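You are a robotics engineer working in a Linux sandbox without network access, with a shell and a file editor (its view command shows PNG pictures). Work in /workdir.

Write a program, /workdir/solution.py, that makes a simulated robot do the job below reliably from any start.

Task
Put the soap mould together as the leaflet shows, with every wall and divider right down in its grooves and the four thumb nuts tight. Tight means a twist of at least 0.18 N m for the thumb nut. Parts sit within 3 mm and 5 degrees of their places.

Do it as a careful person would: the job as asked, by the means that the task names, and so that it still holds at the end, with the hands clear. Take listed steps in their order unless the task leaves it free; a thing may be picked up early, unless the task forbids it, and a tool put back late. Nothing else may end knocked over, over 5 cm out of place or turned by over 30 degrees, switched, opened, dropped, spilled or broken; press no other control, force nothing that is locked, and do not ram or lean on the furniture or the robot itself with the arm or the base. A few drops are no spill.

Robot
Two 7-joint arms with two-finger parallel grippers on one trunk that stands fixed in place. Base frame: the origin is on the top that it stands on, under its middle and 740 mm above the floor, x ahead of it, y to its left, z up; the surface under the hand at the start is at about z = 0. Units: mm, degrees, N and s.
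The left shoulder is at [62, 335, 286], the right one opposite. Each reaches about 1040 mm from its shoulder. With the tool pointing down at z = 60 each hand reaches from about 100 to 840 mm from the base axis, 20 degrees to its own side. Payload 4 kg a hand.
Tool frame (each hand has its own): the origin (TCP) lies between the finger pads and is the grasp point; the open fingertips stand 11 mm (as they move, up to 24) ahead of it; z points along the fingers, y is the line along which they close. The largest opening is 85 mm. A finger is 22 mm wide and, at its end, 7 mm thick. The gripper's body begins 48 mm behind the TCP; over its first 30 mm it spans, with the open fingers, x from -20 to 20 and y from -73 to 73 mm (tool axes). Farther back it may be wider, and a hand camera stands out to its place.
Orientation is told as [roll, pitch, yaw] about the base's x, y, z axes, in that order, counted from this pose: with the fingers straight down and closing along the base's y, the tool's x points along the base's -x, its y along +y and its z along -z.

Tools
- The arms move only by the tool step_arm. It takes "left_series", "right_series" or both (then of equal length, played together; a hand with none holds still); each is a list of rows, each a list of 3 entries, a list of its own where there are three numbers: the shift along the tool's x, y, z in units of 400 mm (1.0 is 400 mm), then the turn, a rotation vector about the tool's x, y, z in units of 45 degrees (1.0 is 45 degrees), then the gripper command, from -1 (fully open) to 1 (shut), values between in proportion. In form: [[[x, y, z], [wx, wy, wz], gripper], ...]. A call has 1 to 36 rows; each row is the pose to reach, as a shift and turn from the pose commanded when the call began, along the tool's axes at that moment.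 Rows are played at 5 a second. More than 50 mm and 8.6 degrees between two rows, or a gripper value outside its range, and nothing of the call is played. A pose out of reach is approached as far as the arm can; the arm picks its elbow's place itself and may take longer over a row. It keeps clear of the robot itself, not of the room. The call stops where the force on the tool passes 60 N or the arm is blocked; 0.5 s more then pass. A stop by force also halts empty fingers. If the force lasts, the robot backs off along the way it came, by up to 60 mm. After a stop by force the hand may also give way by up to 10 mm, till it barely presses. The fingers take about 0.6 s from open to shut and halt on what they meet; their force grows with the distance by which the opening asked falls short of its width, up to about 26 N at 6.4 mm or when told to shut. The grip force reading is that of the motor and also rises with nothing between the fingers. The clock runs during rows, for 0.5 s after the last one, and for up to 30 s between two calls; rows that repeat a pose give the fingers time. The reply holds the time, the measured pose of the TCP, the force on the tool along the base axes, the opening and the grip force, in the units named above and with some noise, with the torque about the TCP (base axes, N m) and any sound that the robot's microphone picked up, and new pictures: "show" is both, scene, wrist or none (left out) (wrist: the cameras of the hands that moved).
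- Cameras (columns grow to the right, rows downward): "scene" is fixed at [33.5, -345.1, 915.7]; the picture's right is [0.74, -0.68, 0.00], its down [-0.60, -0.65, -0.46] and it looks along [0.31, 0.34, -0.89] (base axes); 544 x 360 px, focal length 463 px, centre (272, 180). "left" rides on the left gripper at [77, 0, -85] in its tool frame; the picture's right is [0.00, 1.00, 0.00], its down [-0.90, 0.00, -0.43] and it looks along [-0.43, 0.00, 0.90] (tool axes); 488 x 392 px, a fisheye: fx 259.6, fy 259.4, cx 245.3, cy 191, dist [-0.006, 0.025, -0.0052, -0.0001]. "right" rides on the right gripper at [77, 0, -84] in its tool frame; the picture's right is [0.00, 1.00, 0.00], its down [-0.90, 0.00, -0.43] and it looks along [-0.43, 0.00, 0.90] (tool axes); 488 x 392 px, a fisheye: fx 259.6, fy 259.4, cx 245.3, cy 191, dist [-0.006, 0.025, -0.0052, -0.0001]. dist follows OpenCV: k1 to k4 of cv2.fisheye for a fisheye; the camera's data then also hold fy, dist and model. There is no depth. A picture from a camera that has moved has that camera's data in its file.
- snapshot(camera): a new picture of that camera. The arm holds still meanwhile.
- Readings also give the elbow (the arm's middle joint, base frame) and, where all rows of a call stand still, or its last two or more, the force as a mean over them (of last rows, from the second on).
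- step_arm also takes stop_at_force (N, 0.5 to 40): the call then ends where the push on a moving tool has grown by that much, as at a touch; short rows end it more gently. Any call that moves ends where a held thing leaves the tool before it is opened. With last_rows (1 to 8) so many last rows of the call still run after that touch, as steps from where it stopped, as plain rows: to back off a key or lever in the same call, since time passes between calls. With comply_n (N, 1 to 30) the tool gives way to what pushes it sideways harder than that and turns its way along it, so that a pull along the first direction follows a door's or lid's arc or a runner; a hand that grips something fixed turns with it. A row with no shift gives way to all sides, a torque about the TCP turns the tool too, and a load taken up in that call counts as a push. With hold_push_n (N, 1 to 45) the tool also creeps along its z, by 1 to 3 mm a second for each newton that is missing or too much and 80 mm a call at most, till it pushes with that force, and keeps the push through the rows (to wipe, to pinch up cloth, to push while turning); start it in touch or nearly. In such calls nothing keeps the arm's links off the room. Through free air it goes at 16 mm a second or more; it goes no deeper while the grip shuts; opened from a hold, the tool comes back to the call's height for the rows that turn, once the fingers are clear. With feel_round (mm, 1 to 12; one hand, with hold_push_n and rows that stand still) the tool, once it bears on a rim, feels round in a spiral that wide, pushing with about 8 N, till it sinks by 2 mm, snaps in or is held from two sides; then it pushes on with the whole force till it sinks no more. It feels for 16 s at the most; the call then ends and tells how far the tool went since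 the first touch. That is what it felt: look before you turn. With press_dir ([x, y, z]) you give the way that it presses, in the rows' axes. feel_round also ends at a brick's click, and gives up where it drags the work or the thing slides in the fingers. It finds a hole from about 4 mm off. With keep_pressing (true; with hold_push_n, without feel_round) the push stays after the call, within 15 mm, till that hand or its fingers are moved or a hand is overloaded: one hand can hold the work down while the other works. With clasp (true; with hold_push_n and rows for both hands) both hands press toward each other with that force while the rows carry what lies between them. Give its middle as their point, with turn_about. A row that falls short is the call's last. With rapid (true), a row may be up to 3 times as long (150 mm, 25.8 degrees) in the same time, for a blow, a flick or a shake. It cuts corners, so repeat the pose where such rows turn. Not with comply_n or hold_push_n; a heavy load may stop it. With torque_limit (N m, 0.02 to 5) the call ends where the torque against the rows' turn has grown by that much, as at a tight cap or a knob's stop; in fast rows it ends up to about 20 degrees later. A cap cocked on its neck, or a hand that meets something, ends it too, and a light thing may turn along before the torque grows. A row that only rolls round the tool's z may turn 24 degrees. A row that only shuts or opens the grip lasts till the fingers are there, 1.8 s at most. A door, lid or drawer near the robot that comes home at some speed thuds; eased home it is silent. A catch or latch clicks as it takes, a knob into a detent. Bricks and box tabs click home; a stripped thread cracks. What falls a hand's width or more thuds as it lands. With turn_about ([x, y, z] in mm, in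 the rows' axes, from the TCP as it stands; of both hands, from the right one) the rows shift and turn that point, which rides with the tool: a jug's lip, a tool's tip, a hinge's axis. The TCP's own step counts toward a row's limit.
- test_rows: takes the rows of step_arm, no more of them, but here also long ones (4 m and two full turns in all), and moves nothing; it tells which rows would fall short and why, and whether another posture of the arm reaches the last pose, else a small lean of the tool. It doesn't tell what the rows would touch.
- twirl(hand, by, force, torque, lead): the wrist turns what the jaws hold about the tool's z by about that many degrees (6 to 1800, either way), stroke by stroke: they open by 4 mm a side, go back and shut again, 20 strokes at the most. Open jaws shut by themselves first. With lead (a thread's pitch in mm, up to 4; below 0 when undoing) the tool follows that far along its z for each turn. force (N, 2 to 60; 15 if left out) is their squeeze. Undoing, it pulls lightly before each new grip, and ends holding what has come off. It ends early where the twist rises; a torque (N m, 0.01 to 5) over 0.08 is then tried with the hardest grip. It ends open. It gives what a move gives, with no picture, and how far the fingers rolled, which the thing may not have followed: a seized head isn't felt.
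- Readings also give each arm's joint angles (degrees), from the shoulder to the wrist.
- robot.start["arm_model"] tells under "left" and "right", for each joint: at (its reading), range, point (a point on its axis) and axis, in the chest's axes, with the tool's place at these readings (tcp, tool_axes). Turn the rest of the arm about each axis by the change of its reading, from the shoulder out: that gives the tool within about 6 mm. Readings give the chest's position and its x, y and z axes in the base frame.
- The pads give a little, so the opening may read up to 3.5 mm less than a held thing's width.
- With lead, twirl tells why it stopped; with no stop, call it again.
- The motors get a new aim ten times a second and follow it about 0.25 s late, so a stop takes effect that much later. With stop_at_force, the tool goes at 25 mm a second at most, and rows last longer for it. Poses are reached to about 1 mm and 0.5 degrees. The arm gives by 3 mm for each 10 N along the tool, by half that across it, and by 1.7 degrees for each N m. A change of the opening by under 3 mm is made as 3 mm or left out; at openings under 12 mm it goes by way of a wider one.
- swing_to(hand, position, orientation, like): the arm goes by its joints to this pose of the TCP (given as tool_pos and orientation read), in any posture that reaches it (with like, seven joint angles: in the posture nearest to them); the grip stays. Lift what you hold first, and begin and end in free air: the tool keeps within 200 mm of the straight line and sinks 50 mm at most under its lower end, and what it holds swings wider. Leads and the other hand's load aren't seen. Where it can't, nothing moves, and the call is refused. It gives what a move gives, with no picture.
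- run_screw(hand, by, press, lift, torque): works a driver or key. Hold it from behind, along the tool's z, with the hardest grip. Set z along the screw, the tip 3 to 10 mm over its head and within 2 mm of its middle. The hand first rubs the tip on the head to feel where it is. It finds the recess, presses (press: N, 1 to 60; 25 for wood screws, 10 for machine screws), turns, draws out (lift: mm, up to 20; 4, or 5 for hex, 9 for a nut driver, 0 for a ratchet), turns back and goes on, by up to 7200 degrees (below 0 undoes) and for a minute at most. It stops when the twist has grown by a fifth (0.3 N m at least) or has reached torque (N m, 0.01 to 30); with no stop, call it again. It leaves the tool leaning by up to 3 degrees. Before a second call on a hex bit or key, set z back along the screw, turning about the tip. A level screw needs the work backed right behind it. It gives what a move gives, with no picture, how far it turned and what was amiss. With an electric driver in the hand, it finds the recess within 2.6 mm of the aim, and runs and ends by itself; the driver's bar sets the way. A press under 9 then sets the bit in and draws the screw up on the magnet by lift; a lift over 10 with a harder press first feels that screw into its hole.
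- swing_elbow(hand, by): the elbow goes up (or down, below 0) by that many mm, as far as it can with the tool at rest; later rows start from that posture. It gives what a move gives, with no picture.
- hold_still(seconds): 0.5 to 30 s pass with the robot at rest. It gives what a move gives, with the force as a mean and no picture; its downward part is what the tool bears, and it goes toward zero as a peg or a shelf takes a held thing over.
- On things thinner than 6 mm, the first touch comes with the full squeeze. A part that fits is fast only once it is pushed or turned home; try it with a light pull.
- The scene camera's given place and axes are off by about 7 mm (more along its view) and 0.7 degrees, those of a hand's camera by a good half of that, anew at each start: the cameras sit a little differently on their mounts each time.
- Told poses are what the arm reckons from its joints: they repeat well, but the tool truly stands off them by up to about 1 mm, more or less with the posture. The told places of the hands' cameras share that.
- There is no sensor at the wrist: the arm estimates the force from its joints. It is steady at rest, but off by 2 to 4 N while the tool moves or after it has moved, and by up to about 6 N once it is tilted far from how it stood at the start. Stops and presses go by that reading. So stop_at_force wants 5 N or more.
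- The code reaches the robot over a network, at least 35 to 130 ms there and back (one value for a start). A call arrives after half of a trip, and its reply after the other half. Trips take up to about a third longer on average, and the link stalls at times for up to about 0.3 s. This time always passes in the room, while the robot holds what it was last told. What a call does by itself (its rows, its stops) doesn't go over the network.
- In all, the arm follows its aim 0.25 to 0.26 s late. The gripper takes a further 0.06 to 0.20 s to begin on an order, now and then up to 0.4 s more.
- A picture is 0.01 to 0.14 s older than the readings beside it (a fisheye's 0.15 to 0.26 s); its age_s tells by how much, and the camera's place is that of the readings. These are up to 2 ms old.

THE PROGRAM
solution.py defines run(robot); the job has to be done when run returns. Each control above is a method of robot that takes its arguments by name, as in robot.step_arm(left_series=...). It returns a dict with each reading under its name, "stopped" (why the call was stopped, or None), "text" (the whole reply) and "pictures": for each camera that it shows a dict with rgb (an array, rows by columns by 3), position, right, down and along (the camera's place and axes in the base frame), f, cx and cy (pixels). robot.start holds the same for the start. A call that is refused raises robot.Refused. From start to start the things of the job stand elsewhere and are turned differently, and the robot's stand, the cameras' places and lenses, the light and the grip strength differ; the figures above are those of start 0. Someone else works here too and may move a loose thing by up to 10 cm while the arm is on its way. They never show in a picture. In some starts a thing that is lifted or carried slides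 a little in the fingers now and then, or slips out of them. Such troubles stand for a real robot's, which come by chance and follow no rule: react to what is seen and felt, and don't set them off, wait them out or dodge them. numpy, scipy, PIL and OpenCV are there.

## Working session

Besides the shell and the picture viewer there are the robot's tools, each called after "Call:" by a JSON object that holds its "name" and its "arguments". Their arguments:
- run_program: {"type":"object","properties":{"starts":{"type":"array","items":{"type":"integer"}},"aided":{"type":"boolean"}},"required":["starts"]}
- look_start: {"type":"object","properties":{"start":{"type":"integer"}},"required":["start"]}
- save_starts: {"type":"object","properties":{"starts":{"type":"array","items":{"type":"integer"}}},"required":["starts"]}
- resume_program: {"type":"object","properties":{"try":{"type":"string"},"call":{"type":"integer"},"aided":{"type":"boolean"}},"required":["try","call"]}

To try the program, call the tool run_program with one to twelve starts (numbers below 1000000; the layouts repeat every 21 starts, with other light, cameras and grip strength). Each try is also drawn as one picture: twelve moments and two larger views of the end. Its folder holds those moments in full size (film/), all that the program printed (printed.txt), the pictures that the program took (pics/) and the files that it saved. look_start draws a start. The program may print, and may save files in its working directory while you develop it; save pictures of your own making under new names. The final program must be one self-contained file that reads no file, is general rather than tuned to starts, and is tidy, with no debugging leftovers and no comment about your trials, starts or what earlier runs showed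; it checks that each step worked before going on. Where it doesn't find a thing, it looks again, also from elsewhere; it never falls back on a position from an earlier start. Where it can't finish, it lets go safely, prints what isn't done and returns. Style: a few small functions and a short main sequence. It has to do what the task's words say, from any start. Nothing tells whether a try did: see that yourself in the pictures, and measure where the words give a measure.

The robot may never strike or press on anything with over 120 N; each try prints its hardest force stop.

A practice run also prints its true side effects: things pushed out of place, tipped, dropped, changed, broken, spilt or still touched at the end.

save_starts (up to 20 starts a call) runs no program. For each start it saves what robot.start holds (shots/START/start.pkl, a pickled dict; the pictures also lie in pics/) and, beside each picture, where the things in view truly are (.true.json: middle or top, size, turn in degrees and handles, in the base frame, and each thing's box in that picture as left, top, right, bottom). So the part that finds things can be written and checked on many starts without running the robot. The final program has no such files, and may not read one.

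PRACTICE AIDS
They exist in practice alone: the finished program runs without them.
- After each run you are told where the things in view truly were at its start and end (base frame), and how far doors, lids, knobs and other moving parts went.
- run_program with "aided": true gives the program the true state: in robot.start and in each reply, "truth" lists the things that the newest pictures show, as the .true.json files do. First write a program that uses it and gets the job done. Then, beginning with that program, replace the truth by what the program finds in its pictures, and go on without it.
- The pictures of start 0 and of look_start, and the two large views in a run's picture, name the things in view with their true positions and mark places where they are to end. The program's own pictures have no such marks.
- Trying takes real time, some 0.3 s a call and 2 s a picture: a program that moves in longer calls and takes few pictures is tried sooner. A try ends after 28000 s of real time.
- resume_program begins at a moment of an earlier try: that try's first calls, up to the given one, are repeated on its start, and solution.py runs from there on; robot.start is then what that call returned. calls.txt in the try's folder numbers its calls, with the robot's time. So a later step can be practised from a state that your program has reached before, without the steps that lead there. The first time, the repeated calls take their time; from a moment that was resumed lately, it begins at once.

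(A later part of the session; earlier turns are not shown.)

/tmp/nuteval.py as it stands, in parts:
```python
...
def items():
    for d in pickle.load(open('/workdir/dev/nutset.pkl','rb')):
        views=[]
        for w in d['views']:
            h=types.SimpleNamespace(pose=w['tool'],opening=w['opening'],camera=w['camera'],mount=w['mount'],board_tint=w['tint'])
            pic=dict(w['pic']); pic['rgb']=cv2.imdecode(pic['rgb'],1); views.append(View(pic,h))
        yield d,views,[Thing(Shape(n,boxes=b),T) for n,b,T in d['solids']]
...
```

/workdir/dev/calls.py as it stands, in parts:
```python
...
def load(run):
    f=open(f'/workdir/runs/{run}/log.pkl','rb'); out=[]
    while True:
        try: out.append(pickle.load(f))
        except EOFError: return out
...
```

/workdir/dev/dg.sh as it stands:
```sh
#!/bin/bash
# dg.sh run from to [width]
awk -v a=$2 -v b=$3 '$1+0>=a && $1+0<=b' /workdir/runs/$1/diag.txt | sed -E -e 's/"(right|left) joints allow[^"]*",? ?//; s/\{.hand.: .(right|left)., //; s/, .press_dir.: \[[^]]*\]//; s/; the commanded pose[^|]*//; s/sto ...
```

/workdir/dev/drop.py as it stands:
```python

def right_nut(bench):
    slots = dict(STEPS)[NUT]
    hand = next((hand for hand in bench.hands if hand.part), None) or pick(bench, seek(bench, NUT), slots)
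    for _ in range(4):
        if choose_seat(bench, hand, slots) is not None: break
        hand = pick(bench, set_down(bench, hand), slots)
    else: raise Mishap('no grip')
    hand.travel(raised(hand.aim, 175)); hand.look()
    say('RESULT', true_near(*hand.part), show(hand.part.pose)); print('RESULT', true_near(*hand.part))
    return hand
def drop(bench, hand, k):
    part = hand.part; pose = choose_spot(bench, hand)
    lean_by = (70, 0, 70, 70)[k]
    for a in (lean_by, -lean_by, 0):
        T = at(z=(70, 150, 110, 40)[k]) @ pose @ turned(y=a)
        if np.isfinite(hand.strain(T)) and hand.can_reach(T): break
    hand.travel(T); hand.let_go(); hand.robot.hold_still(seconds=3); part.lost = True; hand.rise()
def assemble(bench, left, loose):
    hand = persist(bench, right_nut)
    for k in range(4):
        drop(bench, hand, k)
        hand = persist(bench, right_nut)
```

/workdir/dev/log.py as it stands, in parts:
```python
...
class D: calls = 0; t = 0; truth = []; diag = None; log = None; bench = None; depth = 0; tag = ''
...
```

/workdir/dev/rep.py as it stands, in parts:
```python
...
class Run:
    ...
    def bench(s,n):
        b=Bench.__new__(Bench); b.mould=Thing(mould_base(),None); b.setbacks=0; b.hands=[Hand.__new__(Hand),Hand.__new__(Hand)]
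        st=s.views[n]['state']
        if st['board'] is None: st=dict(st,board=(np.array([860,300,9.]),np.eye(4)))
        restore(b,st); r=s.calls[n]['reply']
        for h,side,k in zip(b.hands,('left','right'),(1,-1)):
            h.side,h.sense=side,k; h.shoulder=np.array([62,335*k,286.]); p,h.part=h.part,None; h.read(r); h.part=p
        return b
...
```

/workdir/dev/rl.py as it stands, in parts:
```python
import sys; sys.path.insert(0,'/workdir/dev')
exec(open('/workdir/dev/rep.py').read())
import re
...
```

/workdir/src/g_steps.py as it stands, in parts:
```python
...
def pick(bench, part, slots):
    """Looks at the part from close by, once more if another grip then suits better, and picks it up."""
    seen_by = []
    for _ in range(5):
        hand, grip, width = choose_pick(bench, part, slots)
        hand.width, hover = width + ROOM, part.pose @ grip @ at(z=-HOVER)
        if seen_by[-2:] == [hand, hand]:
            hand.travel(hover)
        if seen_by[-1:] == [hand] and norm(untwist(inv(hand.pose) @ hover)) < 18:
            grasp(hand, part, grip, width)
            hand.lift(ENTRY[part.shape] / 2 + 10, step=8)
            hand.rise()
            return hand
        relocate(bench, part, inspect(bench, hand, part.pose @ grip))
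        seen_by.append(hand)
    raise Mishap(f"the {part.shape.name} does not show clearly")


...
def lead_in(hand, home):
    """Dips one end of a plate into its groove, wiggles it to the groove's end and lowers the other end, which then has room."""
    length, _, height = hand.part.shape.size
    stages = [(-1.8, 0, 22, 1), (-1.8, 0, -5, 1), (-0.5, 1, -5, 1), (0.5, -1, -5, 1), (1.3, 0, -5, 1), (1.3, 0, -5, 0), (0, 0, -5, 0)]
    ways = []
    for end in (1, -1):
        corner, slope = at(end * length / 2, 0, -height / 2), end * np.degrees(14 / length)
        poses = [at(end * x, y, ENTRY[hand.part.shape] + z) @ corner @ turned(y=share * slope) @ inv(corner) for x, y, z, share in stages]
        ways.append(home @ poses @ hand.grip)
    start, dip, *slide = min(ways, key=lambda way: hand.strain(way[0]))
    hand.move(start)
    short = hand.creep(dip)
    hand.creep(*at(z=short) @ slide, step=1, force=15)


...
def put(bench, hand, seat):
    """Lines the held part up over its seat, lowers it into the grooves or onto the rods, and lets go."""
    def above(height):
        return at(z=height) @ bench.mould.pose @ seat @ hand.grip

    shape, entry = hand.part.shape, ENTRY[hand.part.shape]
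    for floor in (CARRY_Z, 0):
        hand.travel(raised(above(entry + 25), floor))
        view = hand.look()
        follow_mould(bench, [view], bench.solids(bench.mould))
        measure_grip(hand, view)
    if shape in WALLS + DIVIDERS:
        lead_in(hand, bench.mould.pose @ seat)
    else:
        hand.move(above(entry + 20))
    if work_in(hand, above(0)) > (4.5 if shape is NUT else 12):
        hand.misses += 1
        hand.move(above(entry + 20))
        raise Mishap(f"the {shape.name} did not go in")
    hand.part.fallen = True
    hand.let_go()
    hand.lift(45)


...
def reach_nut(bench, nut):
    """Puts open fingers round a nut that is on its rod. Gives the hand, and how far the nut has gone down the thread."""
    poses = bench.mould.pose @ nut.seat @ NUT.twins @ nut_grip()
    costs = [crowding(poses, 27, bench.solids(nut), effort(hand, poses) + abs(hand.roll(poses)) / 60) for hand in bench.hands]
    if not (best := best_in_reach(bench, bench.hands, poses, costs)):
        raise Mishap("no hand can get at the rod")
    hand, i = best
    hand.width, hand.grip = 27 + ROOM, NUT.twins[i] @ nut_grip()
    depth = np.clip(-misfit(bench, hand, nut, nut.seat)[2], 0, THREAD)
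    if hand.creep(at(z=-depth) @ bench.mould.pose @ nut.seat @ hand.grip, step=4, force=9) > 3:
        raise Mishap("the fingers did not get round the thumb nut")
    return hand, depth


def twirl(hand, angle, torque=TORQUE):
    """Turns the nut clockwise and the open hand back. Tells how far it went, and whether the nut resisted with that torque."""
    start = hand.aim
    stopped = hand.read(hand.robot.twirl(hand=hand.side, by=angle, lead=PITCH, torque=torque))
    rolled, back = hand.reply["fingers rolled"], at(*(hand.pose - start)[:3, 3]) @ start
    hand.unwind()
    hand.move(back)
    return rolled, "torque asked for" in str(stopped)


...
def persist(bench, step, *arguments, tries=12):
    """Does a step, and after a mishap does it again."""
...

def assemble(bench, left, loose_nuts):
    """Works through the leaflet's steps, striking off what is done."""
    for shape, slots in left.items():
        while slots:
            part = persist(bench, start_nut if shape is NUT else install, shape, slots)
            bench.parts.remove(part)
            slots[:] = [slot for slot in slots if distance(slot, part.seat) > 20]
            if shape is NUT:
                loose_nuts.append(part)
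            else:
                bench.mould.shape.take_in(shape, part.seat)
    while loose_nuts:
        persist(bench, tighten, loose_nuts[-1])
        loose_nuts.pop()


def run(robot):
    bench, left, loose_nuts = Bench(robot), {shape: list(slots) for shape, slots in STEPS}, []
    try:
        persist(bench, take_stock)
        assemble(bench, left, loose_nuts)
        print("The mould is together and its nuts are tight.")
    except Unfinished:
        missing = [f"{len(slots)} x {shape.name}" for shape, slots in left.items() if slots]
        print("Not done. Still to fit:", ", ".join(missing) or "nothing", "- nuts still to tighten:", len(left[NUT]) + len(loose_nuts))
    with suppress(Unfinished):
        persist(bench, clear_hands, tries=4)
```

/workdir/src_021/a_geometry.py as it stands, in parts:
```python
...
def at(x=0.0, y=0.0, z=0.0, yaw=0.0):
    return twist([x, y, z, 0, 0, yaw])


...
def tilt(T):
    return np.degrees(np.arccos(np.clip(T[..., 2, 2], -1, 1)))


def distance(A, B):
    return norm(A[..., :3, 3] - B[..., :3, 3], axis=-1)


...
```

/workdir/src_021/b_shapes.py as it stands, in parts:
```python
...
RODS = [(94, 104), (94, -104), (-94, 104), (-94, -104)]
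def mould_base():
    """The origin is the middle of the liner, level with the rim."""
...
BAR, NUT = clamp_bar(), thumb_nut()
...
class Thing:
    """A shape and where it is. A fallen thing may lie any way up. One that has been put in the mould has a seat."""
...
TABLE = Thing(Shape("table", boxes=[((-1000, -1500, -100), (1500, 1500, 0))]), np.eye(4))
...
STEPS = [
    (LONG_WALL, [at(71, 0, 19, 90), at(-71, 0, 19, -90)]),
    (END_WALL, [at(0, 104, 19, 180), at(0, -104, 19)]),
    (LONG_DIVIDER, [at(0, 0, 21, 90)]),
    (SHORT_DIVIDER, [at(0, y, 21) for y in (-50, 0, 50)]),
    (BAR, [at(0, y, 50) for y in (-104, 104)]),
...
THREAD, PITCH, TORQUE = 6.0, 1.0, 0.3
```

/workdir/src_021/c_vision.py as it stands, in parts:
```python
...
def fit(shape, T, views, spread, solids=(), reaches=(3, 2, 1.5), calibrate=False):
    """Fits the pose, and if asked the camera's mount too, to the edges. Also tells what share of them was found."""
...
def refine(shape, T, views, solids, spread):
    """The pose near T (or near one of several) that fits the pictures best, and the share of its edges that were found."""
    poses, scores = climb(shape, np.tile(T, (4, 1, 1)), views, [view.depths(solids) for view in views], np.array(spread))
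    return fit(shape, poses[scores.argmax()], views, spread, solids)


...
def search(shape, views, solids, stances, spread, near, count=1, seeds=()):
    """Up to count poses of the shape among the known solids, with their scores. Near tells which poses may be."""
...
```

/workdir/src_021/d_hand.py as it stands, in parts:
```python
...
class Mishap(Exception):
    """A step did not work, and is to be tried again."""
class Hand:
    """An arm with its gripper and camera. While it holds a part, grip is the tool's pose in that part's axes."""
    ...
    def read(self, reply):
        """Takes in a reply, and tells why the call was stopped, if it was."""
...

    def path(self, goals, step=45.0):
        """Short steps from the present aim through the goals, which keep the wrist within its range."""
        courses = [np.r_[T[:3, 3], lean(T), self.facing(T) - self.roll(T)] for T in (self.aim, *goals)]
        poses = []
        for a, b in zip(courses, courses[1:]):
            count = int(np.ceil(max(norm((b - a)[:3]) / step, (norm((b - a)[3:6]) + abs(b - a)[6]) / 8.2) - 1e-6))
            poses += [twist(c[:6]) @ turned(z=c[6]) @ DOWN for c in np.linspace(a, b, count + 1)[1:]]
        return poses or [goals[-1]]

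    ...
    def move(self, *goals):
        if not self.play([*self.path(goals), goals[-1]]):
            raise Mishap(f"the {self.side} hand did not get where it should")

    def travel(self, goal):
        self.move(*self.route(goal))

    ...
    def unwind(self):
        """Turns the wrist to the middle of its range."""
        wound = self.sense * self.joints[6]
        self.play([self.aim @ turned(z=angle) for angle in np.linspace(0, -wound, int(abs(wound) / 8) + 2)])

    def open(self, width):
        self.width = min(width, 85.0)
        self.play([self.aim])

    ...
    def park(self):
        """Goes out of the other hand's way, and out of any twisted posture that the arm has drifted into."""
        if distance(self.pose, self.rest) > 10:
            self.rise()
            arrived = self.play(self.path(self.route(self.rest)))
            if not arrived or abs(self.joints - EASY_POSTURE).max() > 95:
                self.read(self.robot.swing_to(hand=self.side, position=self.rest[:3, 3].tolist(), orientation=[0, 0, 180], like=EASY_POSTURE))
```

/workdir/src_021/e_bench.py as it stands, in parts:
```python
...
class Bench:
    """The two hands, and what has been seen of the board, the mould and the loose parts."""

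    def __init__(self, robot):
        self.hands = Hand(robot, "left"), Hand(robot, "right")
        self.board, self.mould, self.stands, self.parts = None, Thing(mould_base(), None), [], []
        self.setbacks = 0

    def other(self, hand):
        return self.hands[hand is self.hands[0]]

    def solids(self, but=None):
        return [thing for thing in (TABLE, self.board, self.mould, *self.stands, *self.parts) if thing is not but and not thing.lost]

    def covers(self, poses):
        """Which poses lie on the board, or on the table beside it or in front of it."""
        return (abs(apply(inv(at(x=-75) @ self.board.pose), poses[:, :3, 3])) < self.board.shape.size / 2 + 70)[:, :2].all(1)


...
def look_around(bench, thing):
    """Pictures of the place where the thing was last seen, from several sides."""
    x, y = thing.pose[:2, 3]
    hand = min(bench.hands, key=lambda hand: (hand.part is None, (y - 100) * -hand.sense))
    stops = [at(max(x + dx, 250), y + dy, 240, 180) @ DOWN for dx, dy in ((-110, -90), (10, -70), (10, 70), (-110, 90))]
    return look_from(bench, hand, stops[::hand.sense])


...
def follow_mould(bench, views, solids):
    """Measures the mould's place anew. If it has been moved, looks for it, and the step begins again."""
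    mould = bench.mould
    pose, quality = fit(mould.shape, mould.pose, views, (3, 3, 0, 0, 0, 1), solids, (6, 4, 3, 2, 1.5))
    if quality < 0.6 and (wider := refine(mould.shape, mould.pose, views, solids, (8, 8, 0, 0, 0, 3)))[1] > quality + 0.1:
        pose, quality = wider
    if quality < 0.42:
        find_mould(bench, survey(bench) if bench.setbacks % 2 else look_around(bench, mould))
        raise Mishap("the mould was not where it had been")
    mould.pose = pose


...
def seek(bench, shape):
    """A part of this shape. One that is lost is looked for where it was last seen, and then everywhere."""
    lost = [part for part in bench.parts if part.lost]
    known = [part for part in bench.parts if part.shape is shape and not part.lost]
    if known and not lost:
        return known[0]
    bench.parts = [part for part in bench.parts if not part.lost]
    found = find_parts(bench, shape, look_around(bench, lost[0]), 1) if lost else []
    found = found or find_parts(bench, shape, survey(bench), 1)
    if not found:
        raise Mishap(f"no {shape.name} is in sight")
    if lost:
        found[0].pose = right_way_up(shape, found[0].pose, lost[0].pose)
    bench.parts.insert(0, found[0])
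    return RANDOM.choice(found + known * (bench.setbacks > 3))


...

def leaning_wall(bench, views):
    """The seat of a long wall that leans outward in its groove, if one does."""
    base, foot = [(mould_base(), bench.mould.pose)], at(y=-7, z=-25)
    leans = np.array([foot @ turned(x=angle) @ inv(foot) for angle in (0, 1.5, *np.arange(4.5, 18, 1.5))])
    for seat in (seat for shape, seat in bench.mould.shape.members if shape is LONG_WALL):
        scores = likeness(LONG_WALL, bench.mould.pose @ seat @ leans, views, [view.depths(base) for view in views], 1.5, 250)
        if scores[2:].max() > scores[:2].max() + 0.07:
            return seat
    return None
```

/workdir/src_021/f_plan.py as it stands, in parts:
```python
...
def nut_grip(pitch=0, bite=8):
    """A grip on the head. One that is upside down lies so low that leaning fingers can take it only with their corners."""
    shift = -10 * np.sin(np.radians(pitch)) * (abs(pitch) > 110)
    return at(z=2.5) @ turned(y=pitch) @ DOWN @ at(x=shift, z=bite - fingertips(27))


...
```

```bash
cd /workdir && python3 - <<'EOF'
import re,glob,numpy as np
rows=[]
for f in sorted(glob.glob('runs/01[5679]_*/diag.txt')+glob.glob('runs/021_*/diag.txt')):
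    for l in open(f):
        m=re.search(r'^ *(\d+) .* mould \[([\d, ]+)\] q ([\d.]+) moved \[([^\]]*)\] TRUE d=\[([^\]]*)\]',l)
        if m:
            mv=np.array(m[4].split(),float); d=np.array(m[5].split(),float)
            rows.append((f[5:-9],int(m[1]),m[2].count(',')+1,float(m[3]),np.hypot(*mv[:2]),np.hypot(*d[:2])))
q=np.array([r[3] for r in rows]); print(len(rows),np.percentile(q,[0.1,0.5,1,5,25,50]))
for r in rows:
    if r[3]<0.6 or r[4]>5 or r[5]>3.5: print(r[0],r[1],'views %d q %.2f moved %.1f err %.1f'%r[2:])
EOF
grep -h "MISHAP in follow_mould" runs/0[12]*/diag.txt | wc -l; grep "refine base" runs/0[12][015679]*/diag.txt | sed -E 's/ +/ /g' | cut -c6-150 | head -40
```

```text
2154 [0.49   0.53   0.5653 0.69   0.79   0.84  ]
015_start0 233 views 2 q 0.58 moved 3.3 err 2.3
015_start13 216 views 2 q 0.52 moved 2.9 err 3.3
015_start13 250 views 2 q 0.59 moved 1.5 err 2.9
015_start13 347 views 2 q 0.66 moved 2.8 err 3.7
015_start34 364 views 2 q 0.78 moved 12.8 err 1.1
015_start4 402 views 2 q 0.57 moved 0.1 err 1.0
015_start4 441 views 2 q 0.50 moved 0.2 err 1.0
015_start7 354 views 2 q 0.55 moved 0.4 err 2.0
015_start7 377 views 1 q 0.56 moved 0.1 err 1.6
016_start1 213 views 2 q 0.49 moved 0.4 err 0.6
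016_start1 223 views 2 q 0.58 moved 0.4 err 0.9
016_start1 233 views 2 q 0.53 moved 0.5 err 1.4
016_start1 243 views 2 q 0.53 moved 0.3 err 1.4
016_start7 240 views 2 q 0.59 moved 0.2 err 0.7
016_start7 250 views 2 q 0.58 moved 0.2 err 0.6
016_start7 260 views 2 q 0.59 moved 0.2 err 0.5
017_start4 472 views 1 q 0.59 moved 0.4 err 2.8
019_start110 248 views 2 q 0.57 moved 0.4 err 1.4
019_start110 268 views 2 q 0.55 moved 3.5 err 4.6
019_start110 291 views 1 q 0.56 moved 0.4 err 1.7
019_start110 302 views 2 q 0.54 moved 0.8 err 2.3
019_start110 312 views 2 q 0.57 moved 0.1 err 2.2
019_start110 322 views 2 q 0.56 moved 0.2 err 2.1
019_start116 279 views 2 q 0.50 moved 0.5 err 0.6
019_start116 289 views 2 q 0.49 moved 1.0 err 1.7
019_start116 299 views 2 q 0.57 moved 1.1 err 0.7
019_start116 435 views 2 q 0.56 moved 0.6 err 2.3
021_start130 415 views 2 q 0.78 moved 16.7 err 1.1
021_start130 475 views 2 q 0.76 moved 33.7 err 2.3
021_start130 556 views 1 q 0.55 moved 3.8 err 2.3
021_start130 558 views 1 q 0.52 moved 0.9 err 2.2
021_start142 227 views 2 q 0.53 moved 0.3 err 0.8
021_start142 237 views 2 q 0.53 moved 0.2 err 0.7
021_start142 247 views 2 q 0.57 moved 1.1 err 1.5
021_start146 492 views 2 q 0.45 moved 15.7 err 25.8
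021_start146 565 views 1 q 0.49 moved 21.1 err 30.8
021_start146 567 views 1 q 0.55 moved 0.4 err 31.0
021_start146 575 views 2 q 0.53 moved 0.4 err 31.1
021_start146 580 views 2 q 0.80 moved 31.4 err 0.7
3
015_start0/diag.txt: 233 449.0 -> refine base [231, 233] q 0.57 moved [3.3 0. 0. 0. 0. 0. ] TRUE d=[-2.3 0.2 0. ] dyaw -0 tilt 0
015_start13/diag.txt: 216 384.2 -> refine base [214, 216] q 0.52 moved [ 2.9 0.4 0. -0. 0. -0. ] TRUE d=[-3.3 -0.1 -0. ] dyaw -0 tilt 0
015_start13/diag.txt: 250 436.7 -> refine base [248, 250] q 0.59 moved [1.5 0.1 0. 0. 0. 0.1] TRUE d=[-2.8 -0.6 -0. ] dyaw -0 tilt 0
015_start34/diag.txt: 364 762.5 -> refine base [362, 364] q 0.78 moved [11.1 -6.4 0. -0. -0. 4. ] TRUE d=[ 0.9 0.7 -0. ] dyaw 0 tilt 0
015_start4/diag.txt: 295 494.8 -> refine base [293, 295] q 0.60 moved [ 0.2 0.2 0. 0. -0. -0. ] TRUE d=[-0.2 0.6 -0. ] dyaw 0 tilt 0
015_start4/diag.txt: 402 645.7 -> refine base [400, 402] q 0.57 moved [ 0.1 0.1 0. 0. -0. -0.1] TRUE d=[ 0.3 1. -0. ] dyaw 0 tilt 0
015_start4/diag.txt: 441 700.2 -> refine base [439, 441] q 0.51 moved [ 0.2 0.1 0. 0. -0. -0.1] TRUE d=[ 0.3 1. -0. ] dyaw 0 tilt 0
015_start7/diag.txt: 149 317.6 -> refine base [147, 149] q 0.50 moved [-0.3 0.1 0. 0. 0. 0.1] TRUE d=[-1.2 -0. -0. ] dyaw -0 tilt 0
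015_start7/diag.txt: 354 650.3 -> refine base [352, 354] q 0.54 moved [ 0.3 -0.2 0. -0. 0. -0. ] TRUE d=[ 1.7 -1.1 -0. ] dyaw -0 tilt 0
015_start7/diag.txt: 377 686.4 -> refine base [377] q 0.55 moved [ 0. -0.1 0. -0. 0. 0.1] TRUE d=[ 1.6 -0.1 -0. ] dyaw -0 tilt 0
015_start7/diag.txt: 386 702.0 -> refine base [384, 386] q 0.49 moved [ 0.2 0.2 0. -0. 0. -0.1] TRUE d=[ 1.4 -0.4 -0. ] dyaw -0 tilt 0
016_start1/diag.txt: 213 396.8 -> refine base [211, 213] q 0.49 moved [ 0.1 -0.4 0. -0. 0. 0.2] TRUE d=[-0.6 0. -0. ] dyaw -0 tilt 0
016_start1/diag.txt: 223 415.1 -> refine base [221, 223] q 0.56 moved [ 0.4 0.2 0. -0. 0. -0.2] TRUE d=[-1. -0.2 -0. ] dyaw 0 tilt 0
016_start1/diag.txt: 233 432.9 -> refine base [231, 233] q 0.54 moved [ 0.5 -0.2 0. -0. 0. -0. ] TRUE d=[-1.4 0.1 -0. ] dyaw 0 tilt 0
016_start1/diag.txt: 243 450.6 -> refine base [241, 243] q 0.53 moved [-0.1 0.3 0. -0. 0. 0. ] TRUE d=[-1.4 -0.3 -0. ] dyaw 0 tilt 0
016_start7/diag.txt: 230 453.6 -> refine base [228, 230] q 0.60 moved [ 0.7 -0.1 0. 0. 0. -0.1] TRUE d=[-0.2 -0.3 -0. ] dyaw -1 tilt 0
016_start7/diag.txt: 240 473.0 -> refine base [238, 240] q 0.59 moved [0.2 0. 0. 0. 0. 0.1] TRUE d=[ 0.6 -0.3 -0. ] dyaw -1 tilt 0
016_start7/diag.txt: 250 492.2 -> refine base [248, 250] q 0.59 moved [-0. -0.2 0. 0. 0. -0. ] TRUE d=[ 0.6 -0.2 -0. ] dyaw -1 tilt 0
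016_start7/diag.txt: 260 511.8 -> refine base [258, 260] q 0.58 moved [ 0.2 0. 0. 0. 0. -0. ] TRUE d=[ 0.4 -0.2 -0. ] dyaw -1 tilt 0
017_start4/diag.txt: 472 1166.1 -> refine base [472] q 0.40 moved [ 7.2 -0. -0. -0. 0. 0. ] TRUE d=[-7.9 2.8 0. ] dyaw -1 tilt 0
019_start110/diag.txt: 248 488.5 -> refine base [246, 248] q 0.57 moved [ 0.4 -0.1 0. -0. 0. 0. ] TRUE d=[-0.8 1.2 -0. ] dyaw 0 tilt 0
019_start110/diag.txt: 268 526.4 -> refine base [266, 268] q 0.60 moved [ 0. 0.2 -0. -0. 0. 0. ] TRUE d=[-1. 1. -0.] dyaw 0 tilt 0
019_start110/diag.txt: 291 560.5 -> refine base [291] q 0.56 moved [ 0.2 -0.3 0. -0. 0. 0. ] TRUE d=[-1. 1.4 -0. ] dyaw 0 tilt 0
019_start110/diag.txt: 302 582.7 -> refine base [300, 302] q 0.54 moved [ 0.8 -0.2 0. -0. 0. -0.1] TRUE d=[-1.7 1.6 -0. ] dyaw 0 tilt 0
019_start110/diag.txt: 312 602.3 -> refine base [310, 312] q 0.57 moved [ 0. 0.1 -0. 0. 0. 0.1] TRUE d=[-1.7 1.4 -0. ] dyaw 0 tilt 0
019_start110/diag.txt: 322 621.4 -> refine base [320, 322] q 0.56 moved [-0.2 0. -0. -0. 0. -0. ] TRUE d=[-1.6 1.4 -0. ] dyaw 0 tilt 0
019_start116/diag.txt: 279 500.2 -> refine base [277, 279] q 0.50 moved [ 0.5 0.1 0. -0. 0. 0. ] TRUE d=[-0.3 0.5 -0. ] dyaw 0 tilt 0
019_start116/diag.txt: 289 518.6 -> refine base [287, 289] q 0.50 moved [-0.9 0.2 0. -0. -0. 0.1] TRUE d=[ 1.6 0.4 -0. ] dyaw -0 tilt 0
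019_start116/diag.txt: 299 536.9 -> refine base [297, 299] q 0.57 moved [ 1.1 -0.1 0. -0. -0. -0. ] TRUE d=[ 0.6 0.5 -0. ] dyaw 0 tilt 0
019_start116/diag.txt: 435 743.9 -> refine base [433, 435] q 0.56 moved [ 0.4 -0.4 0. -0. -0. -0.1] TRUE d=[ 0.9 2.1 -0. ] dyaw 0 tilt 0
021_start130/diag.txt: 415 924.5 -> refine base [413, 415] q 0.78 moved [-1.1 16.7 0. 0. 0. -2.9] TRUE d=[ 0.1 -1.1 -0. ] dyaw -1 tilt 0
021_start130/diag.txt: 475 1047.6 -> refine base [473, 475] q 0.76 moved [ 7. 33. -0. 0. 0. -6.2] TRUE d=[ 2.1 -0.9 -0. ] dyaw -1 tilt 0
021_start130/diag.txt: 556 1521.5 -> refine base [556] q 0.57 moved [ 1.9 -0.5 0. 0. -0. 0.4] TRUE d=[-0.1 1.2 -0. ] dyaw -1 tilt 0
021_start130/diag.txt: 558 1523.9 -> refine base [558] q 0.55 moved [-2.3 -0. 0. 0. -0. 0. ] TRUE d=[ 0.3 0.8 -0. ] dyaw -1 tilt 0
021_start142/diag.txt: 227 407.5 -> refine base [225, 227] q 0.52 moved [ 0.3 0.2 0. 0. 0. -0.1] TRUE d=[ 0.1 -0.8 -0. ] dyaw -0 tilt 0
021_start142/diag.txt: 237 426.0 -> refine base [235, 237] q 0.51 moved [-0.3 -0.2 0. 0. -0. 0. ] TRUE d=[ 0.5 -0.6 -0. ] dyaw -0 tilt 0
021_start142/diag.txt: 247 444.1 -> refine base [245, 247] q 0.57 moved [-1.1 -0.2 0. 0. -0. 0.1] TRUE d=[ 1.5 -0.4 -0. ] dyaw -0 tilt 0
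021_start146/diag.txt: 492 1153.8 -> refine base [490, 492] q 0.45 moved [-14.4 6.3 0. 0. 0. -3.9] TRUE d=[ 1.6 25.8 -0. ] dyaw 0 tilt 0
021_start146/diag.txt: 516 1194.3 -> refine base [516] q 0.11 moved [-19.5 4.8 -0. 0. -0. -7.4] TRUE d=[ 6.7 136.5 38. ] dyaw 36 tilt 13
021_start146/diag.txt: 565 1267.0 -> refine base [565] q 0.49 moved [ 15. -14.9 -0. 0. 0. 8.4] TRUE d=[30.7 2.7 -0. ] dyaw -0 tilt 0
```

```bash
cd /workdir && python3 - <<'EOF'
def sub(f,a,b):
    s=open(f).read(); assert s.count(a)==1,(f,a,s.count(a)); open(f,'w').write(s.replace(a,b))
sub('src/d_hand.py','''    def path(self, goals, step=45.0):''','''    def twisted(self):
        """Whether the upper arm has rolled so far that it may run into its stop."""
        return abs(self.joints[2]) > 105

    def path(self, goals, step=45.0):''')
sub('src/e_bench.py','''    """The two hands, and what has been seen of the board, the mould and the loose parts."""''','''    """The two hands, and what has been seen of the board, the mould, the loose parts and the nuts that are screwed on."""''')
sub('src/e_bench.py','''        self.board, self.mould, self.stands, self.parts = None, Thing(mould_base(), None), [], []
        self.setbacks = 0
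''','''        self.board, self.mould, self.stands, self.parts, self.nuts = None, Thing(mould_base(), None), [], [], []
        self.setbacks, self.tightened = 0, 0
''')
sub('src/e_bench.py','''        return [thing for thing in (TABLE, self.board, self.mould, *self.stands, *self.parts) if thing is not but and not thing.lost]
''','''        nuts = [Thing(NUT, self.mould.pose @ nut.seat @ at(z=1 - THREAD)) for nut in self.nuts if nut is not but]
        return [thing for thing in (TABLE, self.board, self.mould, *self.stands, *self.parts, *nuts) if thing is not but and not thing.lost]
''')
sub('src/e_bench.py','''    """Measures the mould's place anew. If it has been moved, looks for it, and the step begins again."""
    mould = bench.mould
    pose, quality = fit(mould.shape, mould.pose, views, (3, 3, 0, 0, 0, 1), solids, (6, 4, 3, 2, 1.5))
    if quality < 0.6 and (wider := refine(mould.shape, mould.pose, views, solids, (8, 8, 0, 0, 0, 3)))[1] > quality + 0.1:
        pose, quality = wider
    if quality < 0.42:
''','''    """Measures the mould's place anew. If these pictures do not show where it went, looks for it, and the step begins again."""
    mould = bench.mould
    pose, quality = fit(mould.shape, mould.pose, views, (3, 3, 0, 0, 0, 1), solids, (6, 4, 3, 2, 1.5))
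    around = mould.pose @ np.array([at(x, y) for x, y in product(range(-70, 71, 35), repeat=2)])
    if quality < 0.6 and (wider := refine(mould.shape, around, views, solids, (10, 10, 0, 0, 0, 4)))[1] > quality + 0.1:
        pose, quality = wider
    if quality < (0.42 if distance(pose, mould.pose) < 5 else 0.62):
''')
sub('src/e_bench.py','''        return known[0]
    bench.parts =''','''        return known[0]
    follow_mould(bench, look_around(bench, bench.mould), [])  # so that nothing in the mould is taken for a loose part
    bench.parts =''')
sub('src/e_bench.py','''def leaning_wall(bench, views):''','''def check_loose(bench, part):
    """A nut that is on a rod may have taken the thread, and would lift the mould. It is left where it is."""
    for slot in dict(STEPS)[NUT]:
        if part.shape is NUT and tilt(part.pose) < 45 and distance(bench.mould.pose @ slot @ at(z=-2), part.pose) < 6.5:
            part.seat = slot
            raise Mishap("the thumb nut is on a rod already")


def leaning_wall(bench, views):''')
sub('src/g_steps.py','''        seen_by.append(hand)
''','''        check_loose(bench, part)
        seen_by.append(hand)
''')
sub('src/g_steps.py','''    hand.move(start)
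    short''','''    hand.travel(start)
    short''')
sub('src/g_steps.py','''    else:
        hand.move(above(entry + 20))
    if work_in''','''    else:
        hand.travel(above(entry + 20))
    if work_in''')
sub('src/g_steps.py','''    poses = bench.mould.pose @ nut.seat @ NUT.twins @ nut_grip()
''','''    for hand in filter(Hand.twisted, bench.hands):
        hand.park()
    poses = bench.mould.pose @ nut.seat @ NUT.twins @ nut_grip()
''')
sub('src/g_steps.py','''    hand.unwind()
    hand.move(back)
''','''    if hand.opening < 30 or norm((hand.pose - start)[:2, 3]) > 4 or hand.twisted():
        hand.width = hand.opening
        raise Mishap(f"the {hand.side} hand did not stay on the thumb nut")
    hand.unwind()
    hand.move(back)
''')
sub('src/g_steps.py','''def assemble(bench, left, loose_nuts):''','''def assemble(bench, left):''')
sub('src/g_steps.py','''                loose_nuts.append(part)
''','''                bench.nuts.append(part)
''')
sub('src/g_steps.py','''    while loose_nuts:
        persist(bench, tighten, loose_nuts[-1])
        loose_nuts.pop()
''','''    for nut in reversed(bench.nuts):
        persist(bench, tighten, nut)
        bench.tightened += 1
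''')
sub('src/g_steps.py','''    bench, left, loose_nuts = Bench(robot), {shape: list(slots) for shape, slots in STEPS}, []''','''    bench, left = Bench(robot), {shape: list(slots) for shape, slots in STEPS}''')
sub('src/g_steps.py','''assemble(bench, left, loose_nuts)
''','''assemble(bench, left)
''')
sub('src/g_steps.py','''len(left[NUT]) + len(loose_nuts))''','''len(RODS) - bench.tightened)''')
sub('dev/rep.py','b.setbacks=0;','b.setbacks=0; b.nuts=[];')
sub('dev/drop.py','def assemble(bench, left, loose):','def assemble(bench, left):')
EOF
python3 - <<'EOF'
import sys,glob
sys.path.insert(0,'/workdir/dev')
from calls import load
import numpy as np
W=[];D=[]
for d in sorted(glob.glob('/workdir/runs/021*')+glob.glob('/workdir/runs/019*')):
    L={l['n']:l for l in load(d.split('/')[-1]) if l['kind']=='call'}
    for n,c in L.items():
        if c['name']=='twirl':
            s=c['args']['hand']; r=c['reply']; p=L[n-1]['reply']
            W.append(r[s+'_width']); D.append(np.hypot(*(np.array(r[s+'_tool_pos'])-p[s+'_tool_pos'])[:2]))
print(len(W),np.sort(W)[:40],np.sort(D)[-20:].round(1))
EOF
dev/dg.sh 021_start142 180 262 170 | grep -vE "^ *[0-9]+ [0-9.]+ (mould|-> refine base)" | cut -c1-150
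```

```text
427 [ 0.   0.   0.   0.   0.   0.   0.   0.   0.   0.   0.   0.   0.   0.
  0.   0.  38.7 38.7 38.7 38.7 38.7 38.7 38.7 38.7 38.7 38.7 38.7 38.7
 38.8 38.8 38.8 38.8 38.8 38.8 38.8 38.8 38.8 38.8 38.8 38.8] [ 1.6  1.6  1.6  1.6  1.6  1.7  1.8  1.8  1.8  1.8  1.9  1.9  1.9  2.1
  2.2  2.4  3.6  5.2  9.5 11.5]
 181 331.6 -> grasp width 4.0 off [-0.2 0. 0.1 0. -0. 0. ]
 184 334.1 put left [ 0. 50. 21. 180. 0.] roll -27
 186 337.5 -> refine short divider [186] q 0.65 moved [ 0. 0.2 0. -0. 0. -0.2] T[-1.1 -0.1 -0.1] dyaw 0 tilt 0
 188 339.6 -> refine short divider [188] q 0.76 moved [ 0. 0.2 -0. -0. -0. -0. ] T[-0.6 0.5 -0.1] dyaw -0 tilt 0
 192 353.8 left {'stop_at_force': 7} pos [427.4, 189.9, 70.9] F [-0.1, 0.1, 0.9] w 4.0 | r22 TOUCH
 192 353.8 -> work_in 0.4
 192 353.8 let go at [ 0.2 50.3 21.4 180. 0.1] F [-0.1, 0.1, 0.9] w 4.0
 194 355.6 misfit
 198 359.9 -> refine short divider [196, 198] q 0.89 moved [-0.5 -0.2 1.6 0. -0.3 0. ] T[-0.7 0.3 -1.6] dyaw 0 tilt 0
 198 359.9 -> misfit [-0.5 -0.2 1.6 0. -0.3 0. ]
 198 359.9 install short divider 2 setbacks 0
 198 359.9 pick short divider [ 306.4 -204.8 30. 179.7 0. ] 
 201 364.9 -> choose_pick right grip [-17. 0. 22.6 0. 0. 0. ] roll 41 tilt 0
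 205 371.4 -> refine short divider [203, 205] q 0.88 moved [ 0.4 0.3 0. -0. 0. 0.4] T[ 0. 0.1 -0. ] dyaw -0 tilt 0
 205 371.4 -> relocate [ 306. -205.1 30. -179.8 0. ] T[ 0. 0.1 -0. ] dyaw -0 tilt 0
 206 371.4 -> choose_pick right grip [-17. 0. 22.6 0. 0. 0. ] roll 41 tilt 0
 209 378.0 -> grasp width 4.0 off [ 0.5 0. -0.2 0. -0. 0. ]
 212 380.6 put right [ 0. -50. 21. 180. 0.] roll 64
 214 383.6 -> refine short divider [214] q 0.68 moved [-0. 0.5 0. -0. -0. 0. ] T[-0.3 -0.2 -0.2] dyaw 0 tilt 0
 216 385.7 -> refine short divider [216] q 0.70 moved [ 0. 0.4 0. -0. -0. -0. ] T[ 0. 0.1 -0.7] dyaw -0 tilt 0
 220 399.4 right {'stop_at_force': 7} pos [426.1, 90.9, 76.8] F [-2.6, 0.4, 1.1] w 4.0 | r20 TOUCH
 221 401.2 right {'stop_at_force': 12} pos [426.1, 91.4, 74.5] F [-2.9, 0.0, 1.9] w 4.0 | r7 TOUCH
 221 401.2 -> work_in 3.7
 221 401.2 let go at [ -1.3 -49.6 24.7 -179.8 0. ] F [-2.9, 0.0, 1.9] w 4.0
 223 403.2 misfit
 227 407.5 straighten [-71. 0. 19. -90. 0.] T[-2.8 -0.6 1. ] dyaw -0 tilt 7
 231 417.9 right {'stop_at_force': 10} pos [337.7, 115.8, 72.1] F [-0.1, 0.0, 0.9] w 14.0 | r3 TOUCH
 237 426.0 straighten [-71. 0. 19. -90. 0.] T[-1.7 -0.5 -0. ] dyaw -0 tilt 4
 241 435.9 right {'stop_at_force': 10} pos [338.1, 115.3, 72.1] F [-1.0, 0.4, 0.5] w 14.0 | r3 TOUCH
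 247 444.1 straighten [71. 0. 19. 90. 0.] T[ 7.4 -0.6 1. ] dyaw -0 tilt 15
 253 456.0 MISHAP in misfit a long wall does not stay upright
 254 457.0 install short divider 2 setbacks 1
 254 457.0 pick short divider [ 408.6 91. 51.7 -179.6 0. ] fallen
 255 457.0 -> choose_pick right grip [17. 0. 13. 0. 0. 0.] roll 66 tilt 0
 259 463.6 -> refine short divider [257, 259] q 0.95 moved [ 0.2 0.3 3.2 -0.6 0.2 0.3] T[-0.3 0.3 -0.9] dyaw 0 tilt 0
 259 463.6 -> relocate [ 408.3 90.7 54.9 -179.3 0.6] T[-0.3 0.3 -0.9] dyaw 0 tilt 0 notches 36 other 27
 260 463.6 -> choose_pick right grip [17. 0. 13. 0. 0. 0.] roll 66 tilt 1
```

```bash
cd /workdir && dev/dg.sh 021_start142 262 310 170 | grep -vE "^ *[0-9]+ [0-9.]+ (mould|-> refine base|-> choose|misfit)" | cut -c1-140; python3 dev/puts.py 021 | cut -c1-330; python3 /tmp/lat2.py 021 | grep -v mounts | cut -c1-400
```

```text
 263 470.1 -> grasp width 4.0 off [ 0. 0. 0.1 0. -0.1 0. ]
 266 472.4 put right [ 0. -50. 21. 180. 0.] roll 67
 268 474.3 -> refine short divider [268] q 0.74 moved [-0. 0.6 -0. -0. -0. 0.2] T[-0. 0.8 -0.9] dyaw -0 tilt 0
 270 476.5 -> refine short divider [270] q 0.68 moved [ 0. 0.4 -0. -0. 0. 0. ] T[-0.2 0.4 -1.3] dyaw -0 tilt 0
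 274 490.1 right {'stop_at_force': 7} pos [392.3, 90.7, 62.3] F [-1.2, -0.1, 2.2] w 4.0 | r23 TOUCH
 274 490.1 -> work_in 1.4
 274 490.1 let go at [ 0.4 -49.8 22.4 -180. 0.2] F [-1.2, -0.1, 2.2] w 4.0
 280 496.6 straighten [71. 0. 19. 90. 0.] T[ 5.4 -0.3 1. ] dyaw -0 tilt 11
 284 506.8 right {'stop_at_force': 10} pos [480.2, 115.0, 72.3] F [0.4, 0.7, 1.3] w 14.0 | r3 TOUCH
 290 515.1 -> refine short divider [288, 290] q 0.92 moved [-0.8 -0.1 1. -0. 0.3 -0.2] T[-0.5 -0.4 -1. ] dyaw 0 tilt 0
 290 515.1 -> misfit [-0.8 -0.1 1. -0. 0.3 -0.2] cpu 1.7
 290 515.1 install short divider 1 setbacks 0
 290 515.1 pick short divider [ 454.4 -204.9 30. 0.1 0. ] 
 295 522.1 -> refine short divider [293, 295] q 0.90 moved [ 0.5 0.1 0. -0. 0. 0.1] T[ 0. 0. -0.] dyaw -0 tilt 0
 295 522.1 -> relocate [ 454. -205. 30. -179.9 0. ] T[ 0. 0. -0.] dyaw -0 tilt 0
 299 528.4 -> grasp width 4.0 off [0. 0. 0.2 0. 0.1 0. ]
 302 530.9 put right [ 0. 0. 21. 180. 0.] roll 70
 304 534.4 -> refine short divider [304] q 0.78 moved [ 0. 0.4 -0. -0. 0. 0.1] T[0.2 0.1 0.5] dyaw -0 tilt 0
 306 536.5 -> refine short divider [306] q 0.72 moved [ 0. 0.3 -0. -0. 0. 0. ] T[ 0.1 0. -0.4] dyaw -0 tilt 0
 310 550.9 right {'stop_at_force': 7} pos [392.2, 140.4, 70.3] F [0.6, 0.1, 2.2] w 4.0 | r23 TOUCH
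 310 550.9 -> work_in -0.1
 310 550.9 let go at [ -0.1 0.2 20.9 179.9 0.1] F [0.6, 0.1, 2.2] w 4.0
126 LWl t6 t3 F(-1,0,-3) w0 z0 | LWl t0 w0 z0 | EWl t6 t0 w0 z2 | EWl t0 w0 z1 | LDl t0 w0 z1 | SDl t0 w0 z1 | SDr t0 w0 z2 PT z2 | SDr t0 w0 z-1 | CBr t0 w0 z0 | CBr t0 w0 z-1 | TNr t0 w1 z1 z0 z-5 | TNr t6 t-1 w1 z0 z1 z-4 | TNr t-1 w0 z1 z0 z-4 | TNl t-1 w0 z1 z1 z-5
129 LWl t3 t3 F(0,0,-3) w0 z0 | LWl t0 w0 z0 | EWl t0 w0 z1 | EWl t0 w0 z1 | LDl t-1 w0 z0 | SDl t0 w0 z2 t23 t23 PT z2 | SDl t0 w0 z1 t22 PT z1 | SDl t0 w0 z-1 | CBl t0 w0 z1 | CBl t0 w0 z0 | TNr t-1 w0 z0 z0 z-5 | TNr t0 w0 z0 z0 z-5 | TNr t-1 w0 z1 z1 z-4 | TNl t-1 w0 z2 z1 z-5
130 LWl t0 w0 z1 | LWl t-1 w0 z1 | EWl t6 t0 w0 z2 t32 t32 PT z1 | EWl t0 w0 z2 t32 t32 PT z1 | LDl t-1 w0 z1 | SDl t0 w0 z2[-2,0] t24 t24 PT z2[-2,0] | SDr t1 w0 z1 | SDl t0 w0 z2 t22 t22 PT z2 | CBl t0 w0 z1 | CBl t0 w0 z1 | TNr t10 t10 F(0,0,-8) F(0,0,0) w1 z2 z0 z-3 | TNr t0 w0 z1 z0 z0 ! | TNr t-1 w0 z0 z-1 z-5 | TNr t10 t1
135 LWl t0 w0 z0 | LWl t0 w0 z0 | EWl t0 w0 z2 PT z2 | EWl t0 w0 z0 | LDl t0 w0 z1 | SDl t-1 w0 z2 t22 PT z2 | SDr t0 w0 z1 | SDr t0 w0 z1 | CBr t0 w0 z0 | CBr t0 w0 z1 | TNr t0 w0 z1 z2 z-4 | TNr t7 t-1 w-1 z1 z1 z-5 | TNr t0 w0 z0 z1 z-4 | TNl t-1 w0 z1 z2 z-4
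141 LWl t13 w0 z0 | LWl t3 t3 F(0,0,-3) w0 z1 | EWl t0 w0 z2 t32 t32 PT z1 | EWl t0 w0 z0 | LDl t0 w0 z0 | SDl t5 t3 w3 z0 | SDr t0 w0 z1 | SDr t0 w0 z1 | CBr t0 w0 z0 | CBr t0 w0 z1 | TNr t0 w0 z0 z1 z-4 | TNr t7 t-1 w0 z2 z0 z-5 | TNr t-1 w-1 z1 z0 z-4 | TNl t-1 w0 z1 z1 z-5
142 LWl t0 w0 z1 | LWl t0 w0 z0 | EWl t0 w0 z0 | EWl t-1 w0 z2 | LDl t4 t4 w4 z0 | SDl t0 w0 z2 | SDr t6 t4 w4 S t2 S t2 S ! | SDr t-8 w1 S t2 z1 | SDr t0 w0 z1 | CBr t0 w0 z0 | CBr t1 w0 z0 | TNr t-1 w0 z1 z1 z-5 | TNr t-1 w1 z1 z0 z-5 | TNr t-1 w0 z0 z1 z-5 | TNl t-1 w0 z0 z0 z-4
143 LWl t8 t0 w0 z1 | LWl t0 w0 z1 | EWl t6 t6 F(-1,2,-6) w0 z2 | EWl t6 t0 w0 z2 t32 PT z1 | LDl t0 w0 z2 | SDl t0 w0 z1 | SDr t0 w0 z2 | SDr t0 w0 z1 | CBr t0 w0 z1 | CBr t1 w0 z0 | TNr t-1 w0 z1 z1 z-4 | TNr t-1 w0 z0 z0 z-4 | TNr t-1 w0 z2 z0 z-4 | TNr t2 w1 z1 z-2 z-4
144 LWl t-1 w0 z1 | LWl t0 w0 z0 | EWl t0 w0 z0 | EWl t0 w0 z1 | LDl t0 w0 z1 | SDr t0 w0 z1 | SDl t2 w1 z0 | SDl t0 w0 z0 | CBl t1 w0 z0 | CBl t0 w0 z0 | TNl t5 w1 z0 z1 z-5 | TNr t0 F(0,0,0) w2 z2 z1 z-4 | TNr t0 w0 z0 z0 z-4 | TNr t6 w0 z1 z2 z-4
145 LWl t0 w0 z1 | LWl t3 t0 w0 z0 | EWl t12 w0 z1 t32 PT z0 | EWl t6 t6 F(-1,-1,-6) w0 z2 t32 PT z1 | LDl t0 w0 z0 | SDl t4 t1 w1 z2 PT z1 | SDr t0 w0 z2 | SDr ! | SDl t-8 t-8 w2 z1 | CBr t0 w0 z0 | CBr t0 w1 z0 | TNr t1 w1 z1 z1 z-4 | TNr t-1 w1 z1 z0 z-4 | TNr t7 w0 z0 z1 z-4 | TNl t-1 w1 z1 z0 z-4
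146 LWl t2 t0 w0 z1 | LWl t0 w0 z1 | EWl t6 t0 w0 z2 | EWl t0 w0 z2 | LDl t0 w0 z2 | SDl t-1 w0 z3 t23 t23 PT z1 | SDr t0 w0 z2 PT z0[3,0] | SDl t-1 w-1 z1 | CBl t0 w0 z1 | CBl t0 w0 z0 | TNr t1 w2 z2 z1 z-4 | TNr t0 w0 z1 z1 z-4 | TNr t-1 w1 z2 z2 ! | TNl ! | TNl ! | TNl w-5 z-6 ! | TNr ! | TNl ! | TNl ! | TNl ! | TNl ! | TNl !
126 LWl e -0.6 0.4 m 0.4 yaw -0.1* | LWl e -0.3 -0.1 m -0.3 yaw -0.1 | EWl e -0.4 -0.4 m 0.4 yaw -0.0* | EWl e -0.2 -0.0 m 0.3 yaw -0.1 | LDl e -0.6 0.7 m 0.3 yaw 0.0 | SDl e 0.1 0.5 m 0.3 yaw -0.0 | SDr e -0.5 -0.5 m 0.2 yaw -0.2 | SDr e 0.2 -0.0 m 0.3 yaw -0.3
129 LWl e -0.2 0.3 m 0.3 yaw 0.1* | LWl e -0.5 -0.5 m 0.1 yaw 0.3 | EWl e 0.2 -0.9 m 0.3 yaw 0.2 | EWl e -1.1 0.1 m 0.2 yaw 0.1 | LDl e 0.0 -0.0 m 0.2 yaw 0.3 | SDl e -1.1 0.0 m 0.1 yaw 0.2 | SDl e -1.3 -0.8 m 0.1 yaw 0.2 | SDl e 1.3 0.1 m 0.2 yaw 0.2
130 LWl e -0.3 -0.5 m 0.1 yaw -0.1 | LWl e -0.9 -1.6 m 0.1 yaw -0.2 | EWl e -1.0 -0.8 m 0.2 yaw -0.4* | EWl e -0.2 -0.0 m 0.0 yaw -0.3 | LDl e 0.5 0.3 m 0.2 yaw -0.4 | SDl e -0.1 0.0 m 0.1 yaw -0.4 | SDr e -1.3 -0.2 m 0.3 yaw -0.4 | SDl e -0.6 -0.9 m 0.0 yaw -0.4
135 LWl e 0.1 -0.3 m 0.4 yaw -0.0 | LWl e -0.1 0.3 m -0.6 yaw 0.1 | EWl e 0.4 -0.4 m 0.3 yaw 0.2 | EWl e 0.7 -0.1 m 0.3 yaw 0.1 | LDl e -0.9 -0.3 m 0.3 yaw 0.2 | SDl e -0.8 -1.2 m 1.2 yaw -1.4 | SDr e 0.5 -0.7 m 0.1 yaw -0.0 | SDr e 0.5 0.1 m 0.2 yaw -0.1
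141 LWl e 0.4 -0.3 m 0.2 yaw 0.0 | LWl e -0.3 0.3 m -0.0 yaw -0.0* | EWl e -0.6 0.9 m 0.1 yaw -0.0 | EWl e -0.3 0.2 m 0.2 yaw -0.1 | LDl e 1.2 -0.2 m 0.2 yaw -0.2 | SDl e -0.5 0.2 m 0.7 yaw -0.9* | SDr e -0.3 -0.1 m 0.1 yaw 0.1 | SDr e -0.3 0.3 m 0.1 yaw -0.0
142 LWl e 0.4 -0.5 m -0.6 yaw 0.0 | LWl e -0.2 -0.1 m -0.3 yaw 0.2 | EWl e 0.5 0.1 m 0.3 yaw -0.1 | EWl e -0.4 0.5 m 0.2 yaw 0.2 | LDl e 0.1 0.2 m 0.3 yaw 0.1* | SDl e -0.3 0.2 m 0.2 yaw 0.2 | SDr e -0.3 -0.4 m 0.4 yaw -0.0* | SDr e -1.4 -0.4 m 0.4 yaw -0.2 | SDr e -0.6 0.2 m 0.3 yaw -0.1
143 LWl e -0.0 -0.7 m 0.3 yaw 0.0* | LWl e 0.0 -0.3 m 0.3 yaw -0.1 | EWl e -0.3 0.5 m 0.2 yaw 0.0* | EWl e -0.5 -0.8 m 0.2 yaw 0.2* | LDl e -0.4 -0.5 m 0.3 yaw -0.1 | SDl e 0.2 0.3 m 0.2 yaw -0.0 | SDr e -0.0 -0.2 m 0.2 yaw 0.0 | SDr e 0.2 -0.1 m 0.2 yaw 0.0
144 LWl e -0.6 -0.3 m 0.5 yaw -0.1 | LWl e -0.4 0.3 m -0.0 yaw 0.0 | EWl e -0.2 0.2 m 0.6 yaw -0.2 | EWl e 0.0 0.3 m 0.4 yaw -0.3 | LDl e -0.0 -0.9 m 0.4 yaw -0.2 | SDr e 0.2 0.1 m 0.3 yaw 0.1 | SDl e 0.1 -0.3 m 0.5 yaw -0.2 | SDl e 0.5 -0.1 m 0.5 yaw -0.3
145 LWl e 0.4 -0.2 m 0.3 yaw 0.0 | LWl e -0.1 0.1 m 0.3 yaw 0.1* | EWl e 0.4 -0.2 m 0.2 yaw 0.1 | EWl e 0.9 -0.3 m 0.3 yaw 0.1* | LDl e 0.2 -0.5 m 0.2 yaw 0.1 | SDl e 0.0 -0.1 m 0.2 yaw 0.1* | SDr e -0.1 -0.5 m 0.3 yaw 0.0 | SDl e 1.1 0.3 m 0.3 yaw 0.0*
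146 LWl e 0.0 -0.0 m -0.6 yaw -0.0* | LWl e 0.2 -0.5 m 0.2 yaw 0.0 | EWl e -0.8 -1.0 m 0.4 yaw -0.1* | EWl e 0.1 0.0 m 0.3 yaw -0.1 | LDl e 0.1 -0.6 m 0.4 yaw -0.1 | SDl e -0.2 0.2 m 0.4 yaw -0.1 | SDr e 0.0 -0.0 m 0.0 yaw 0.3 | SDl e 0.0 -0.6 m 0.3 yaw -0.2
```

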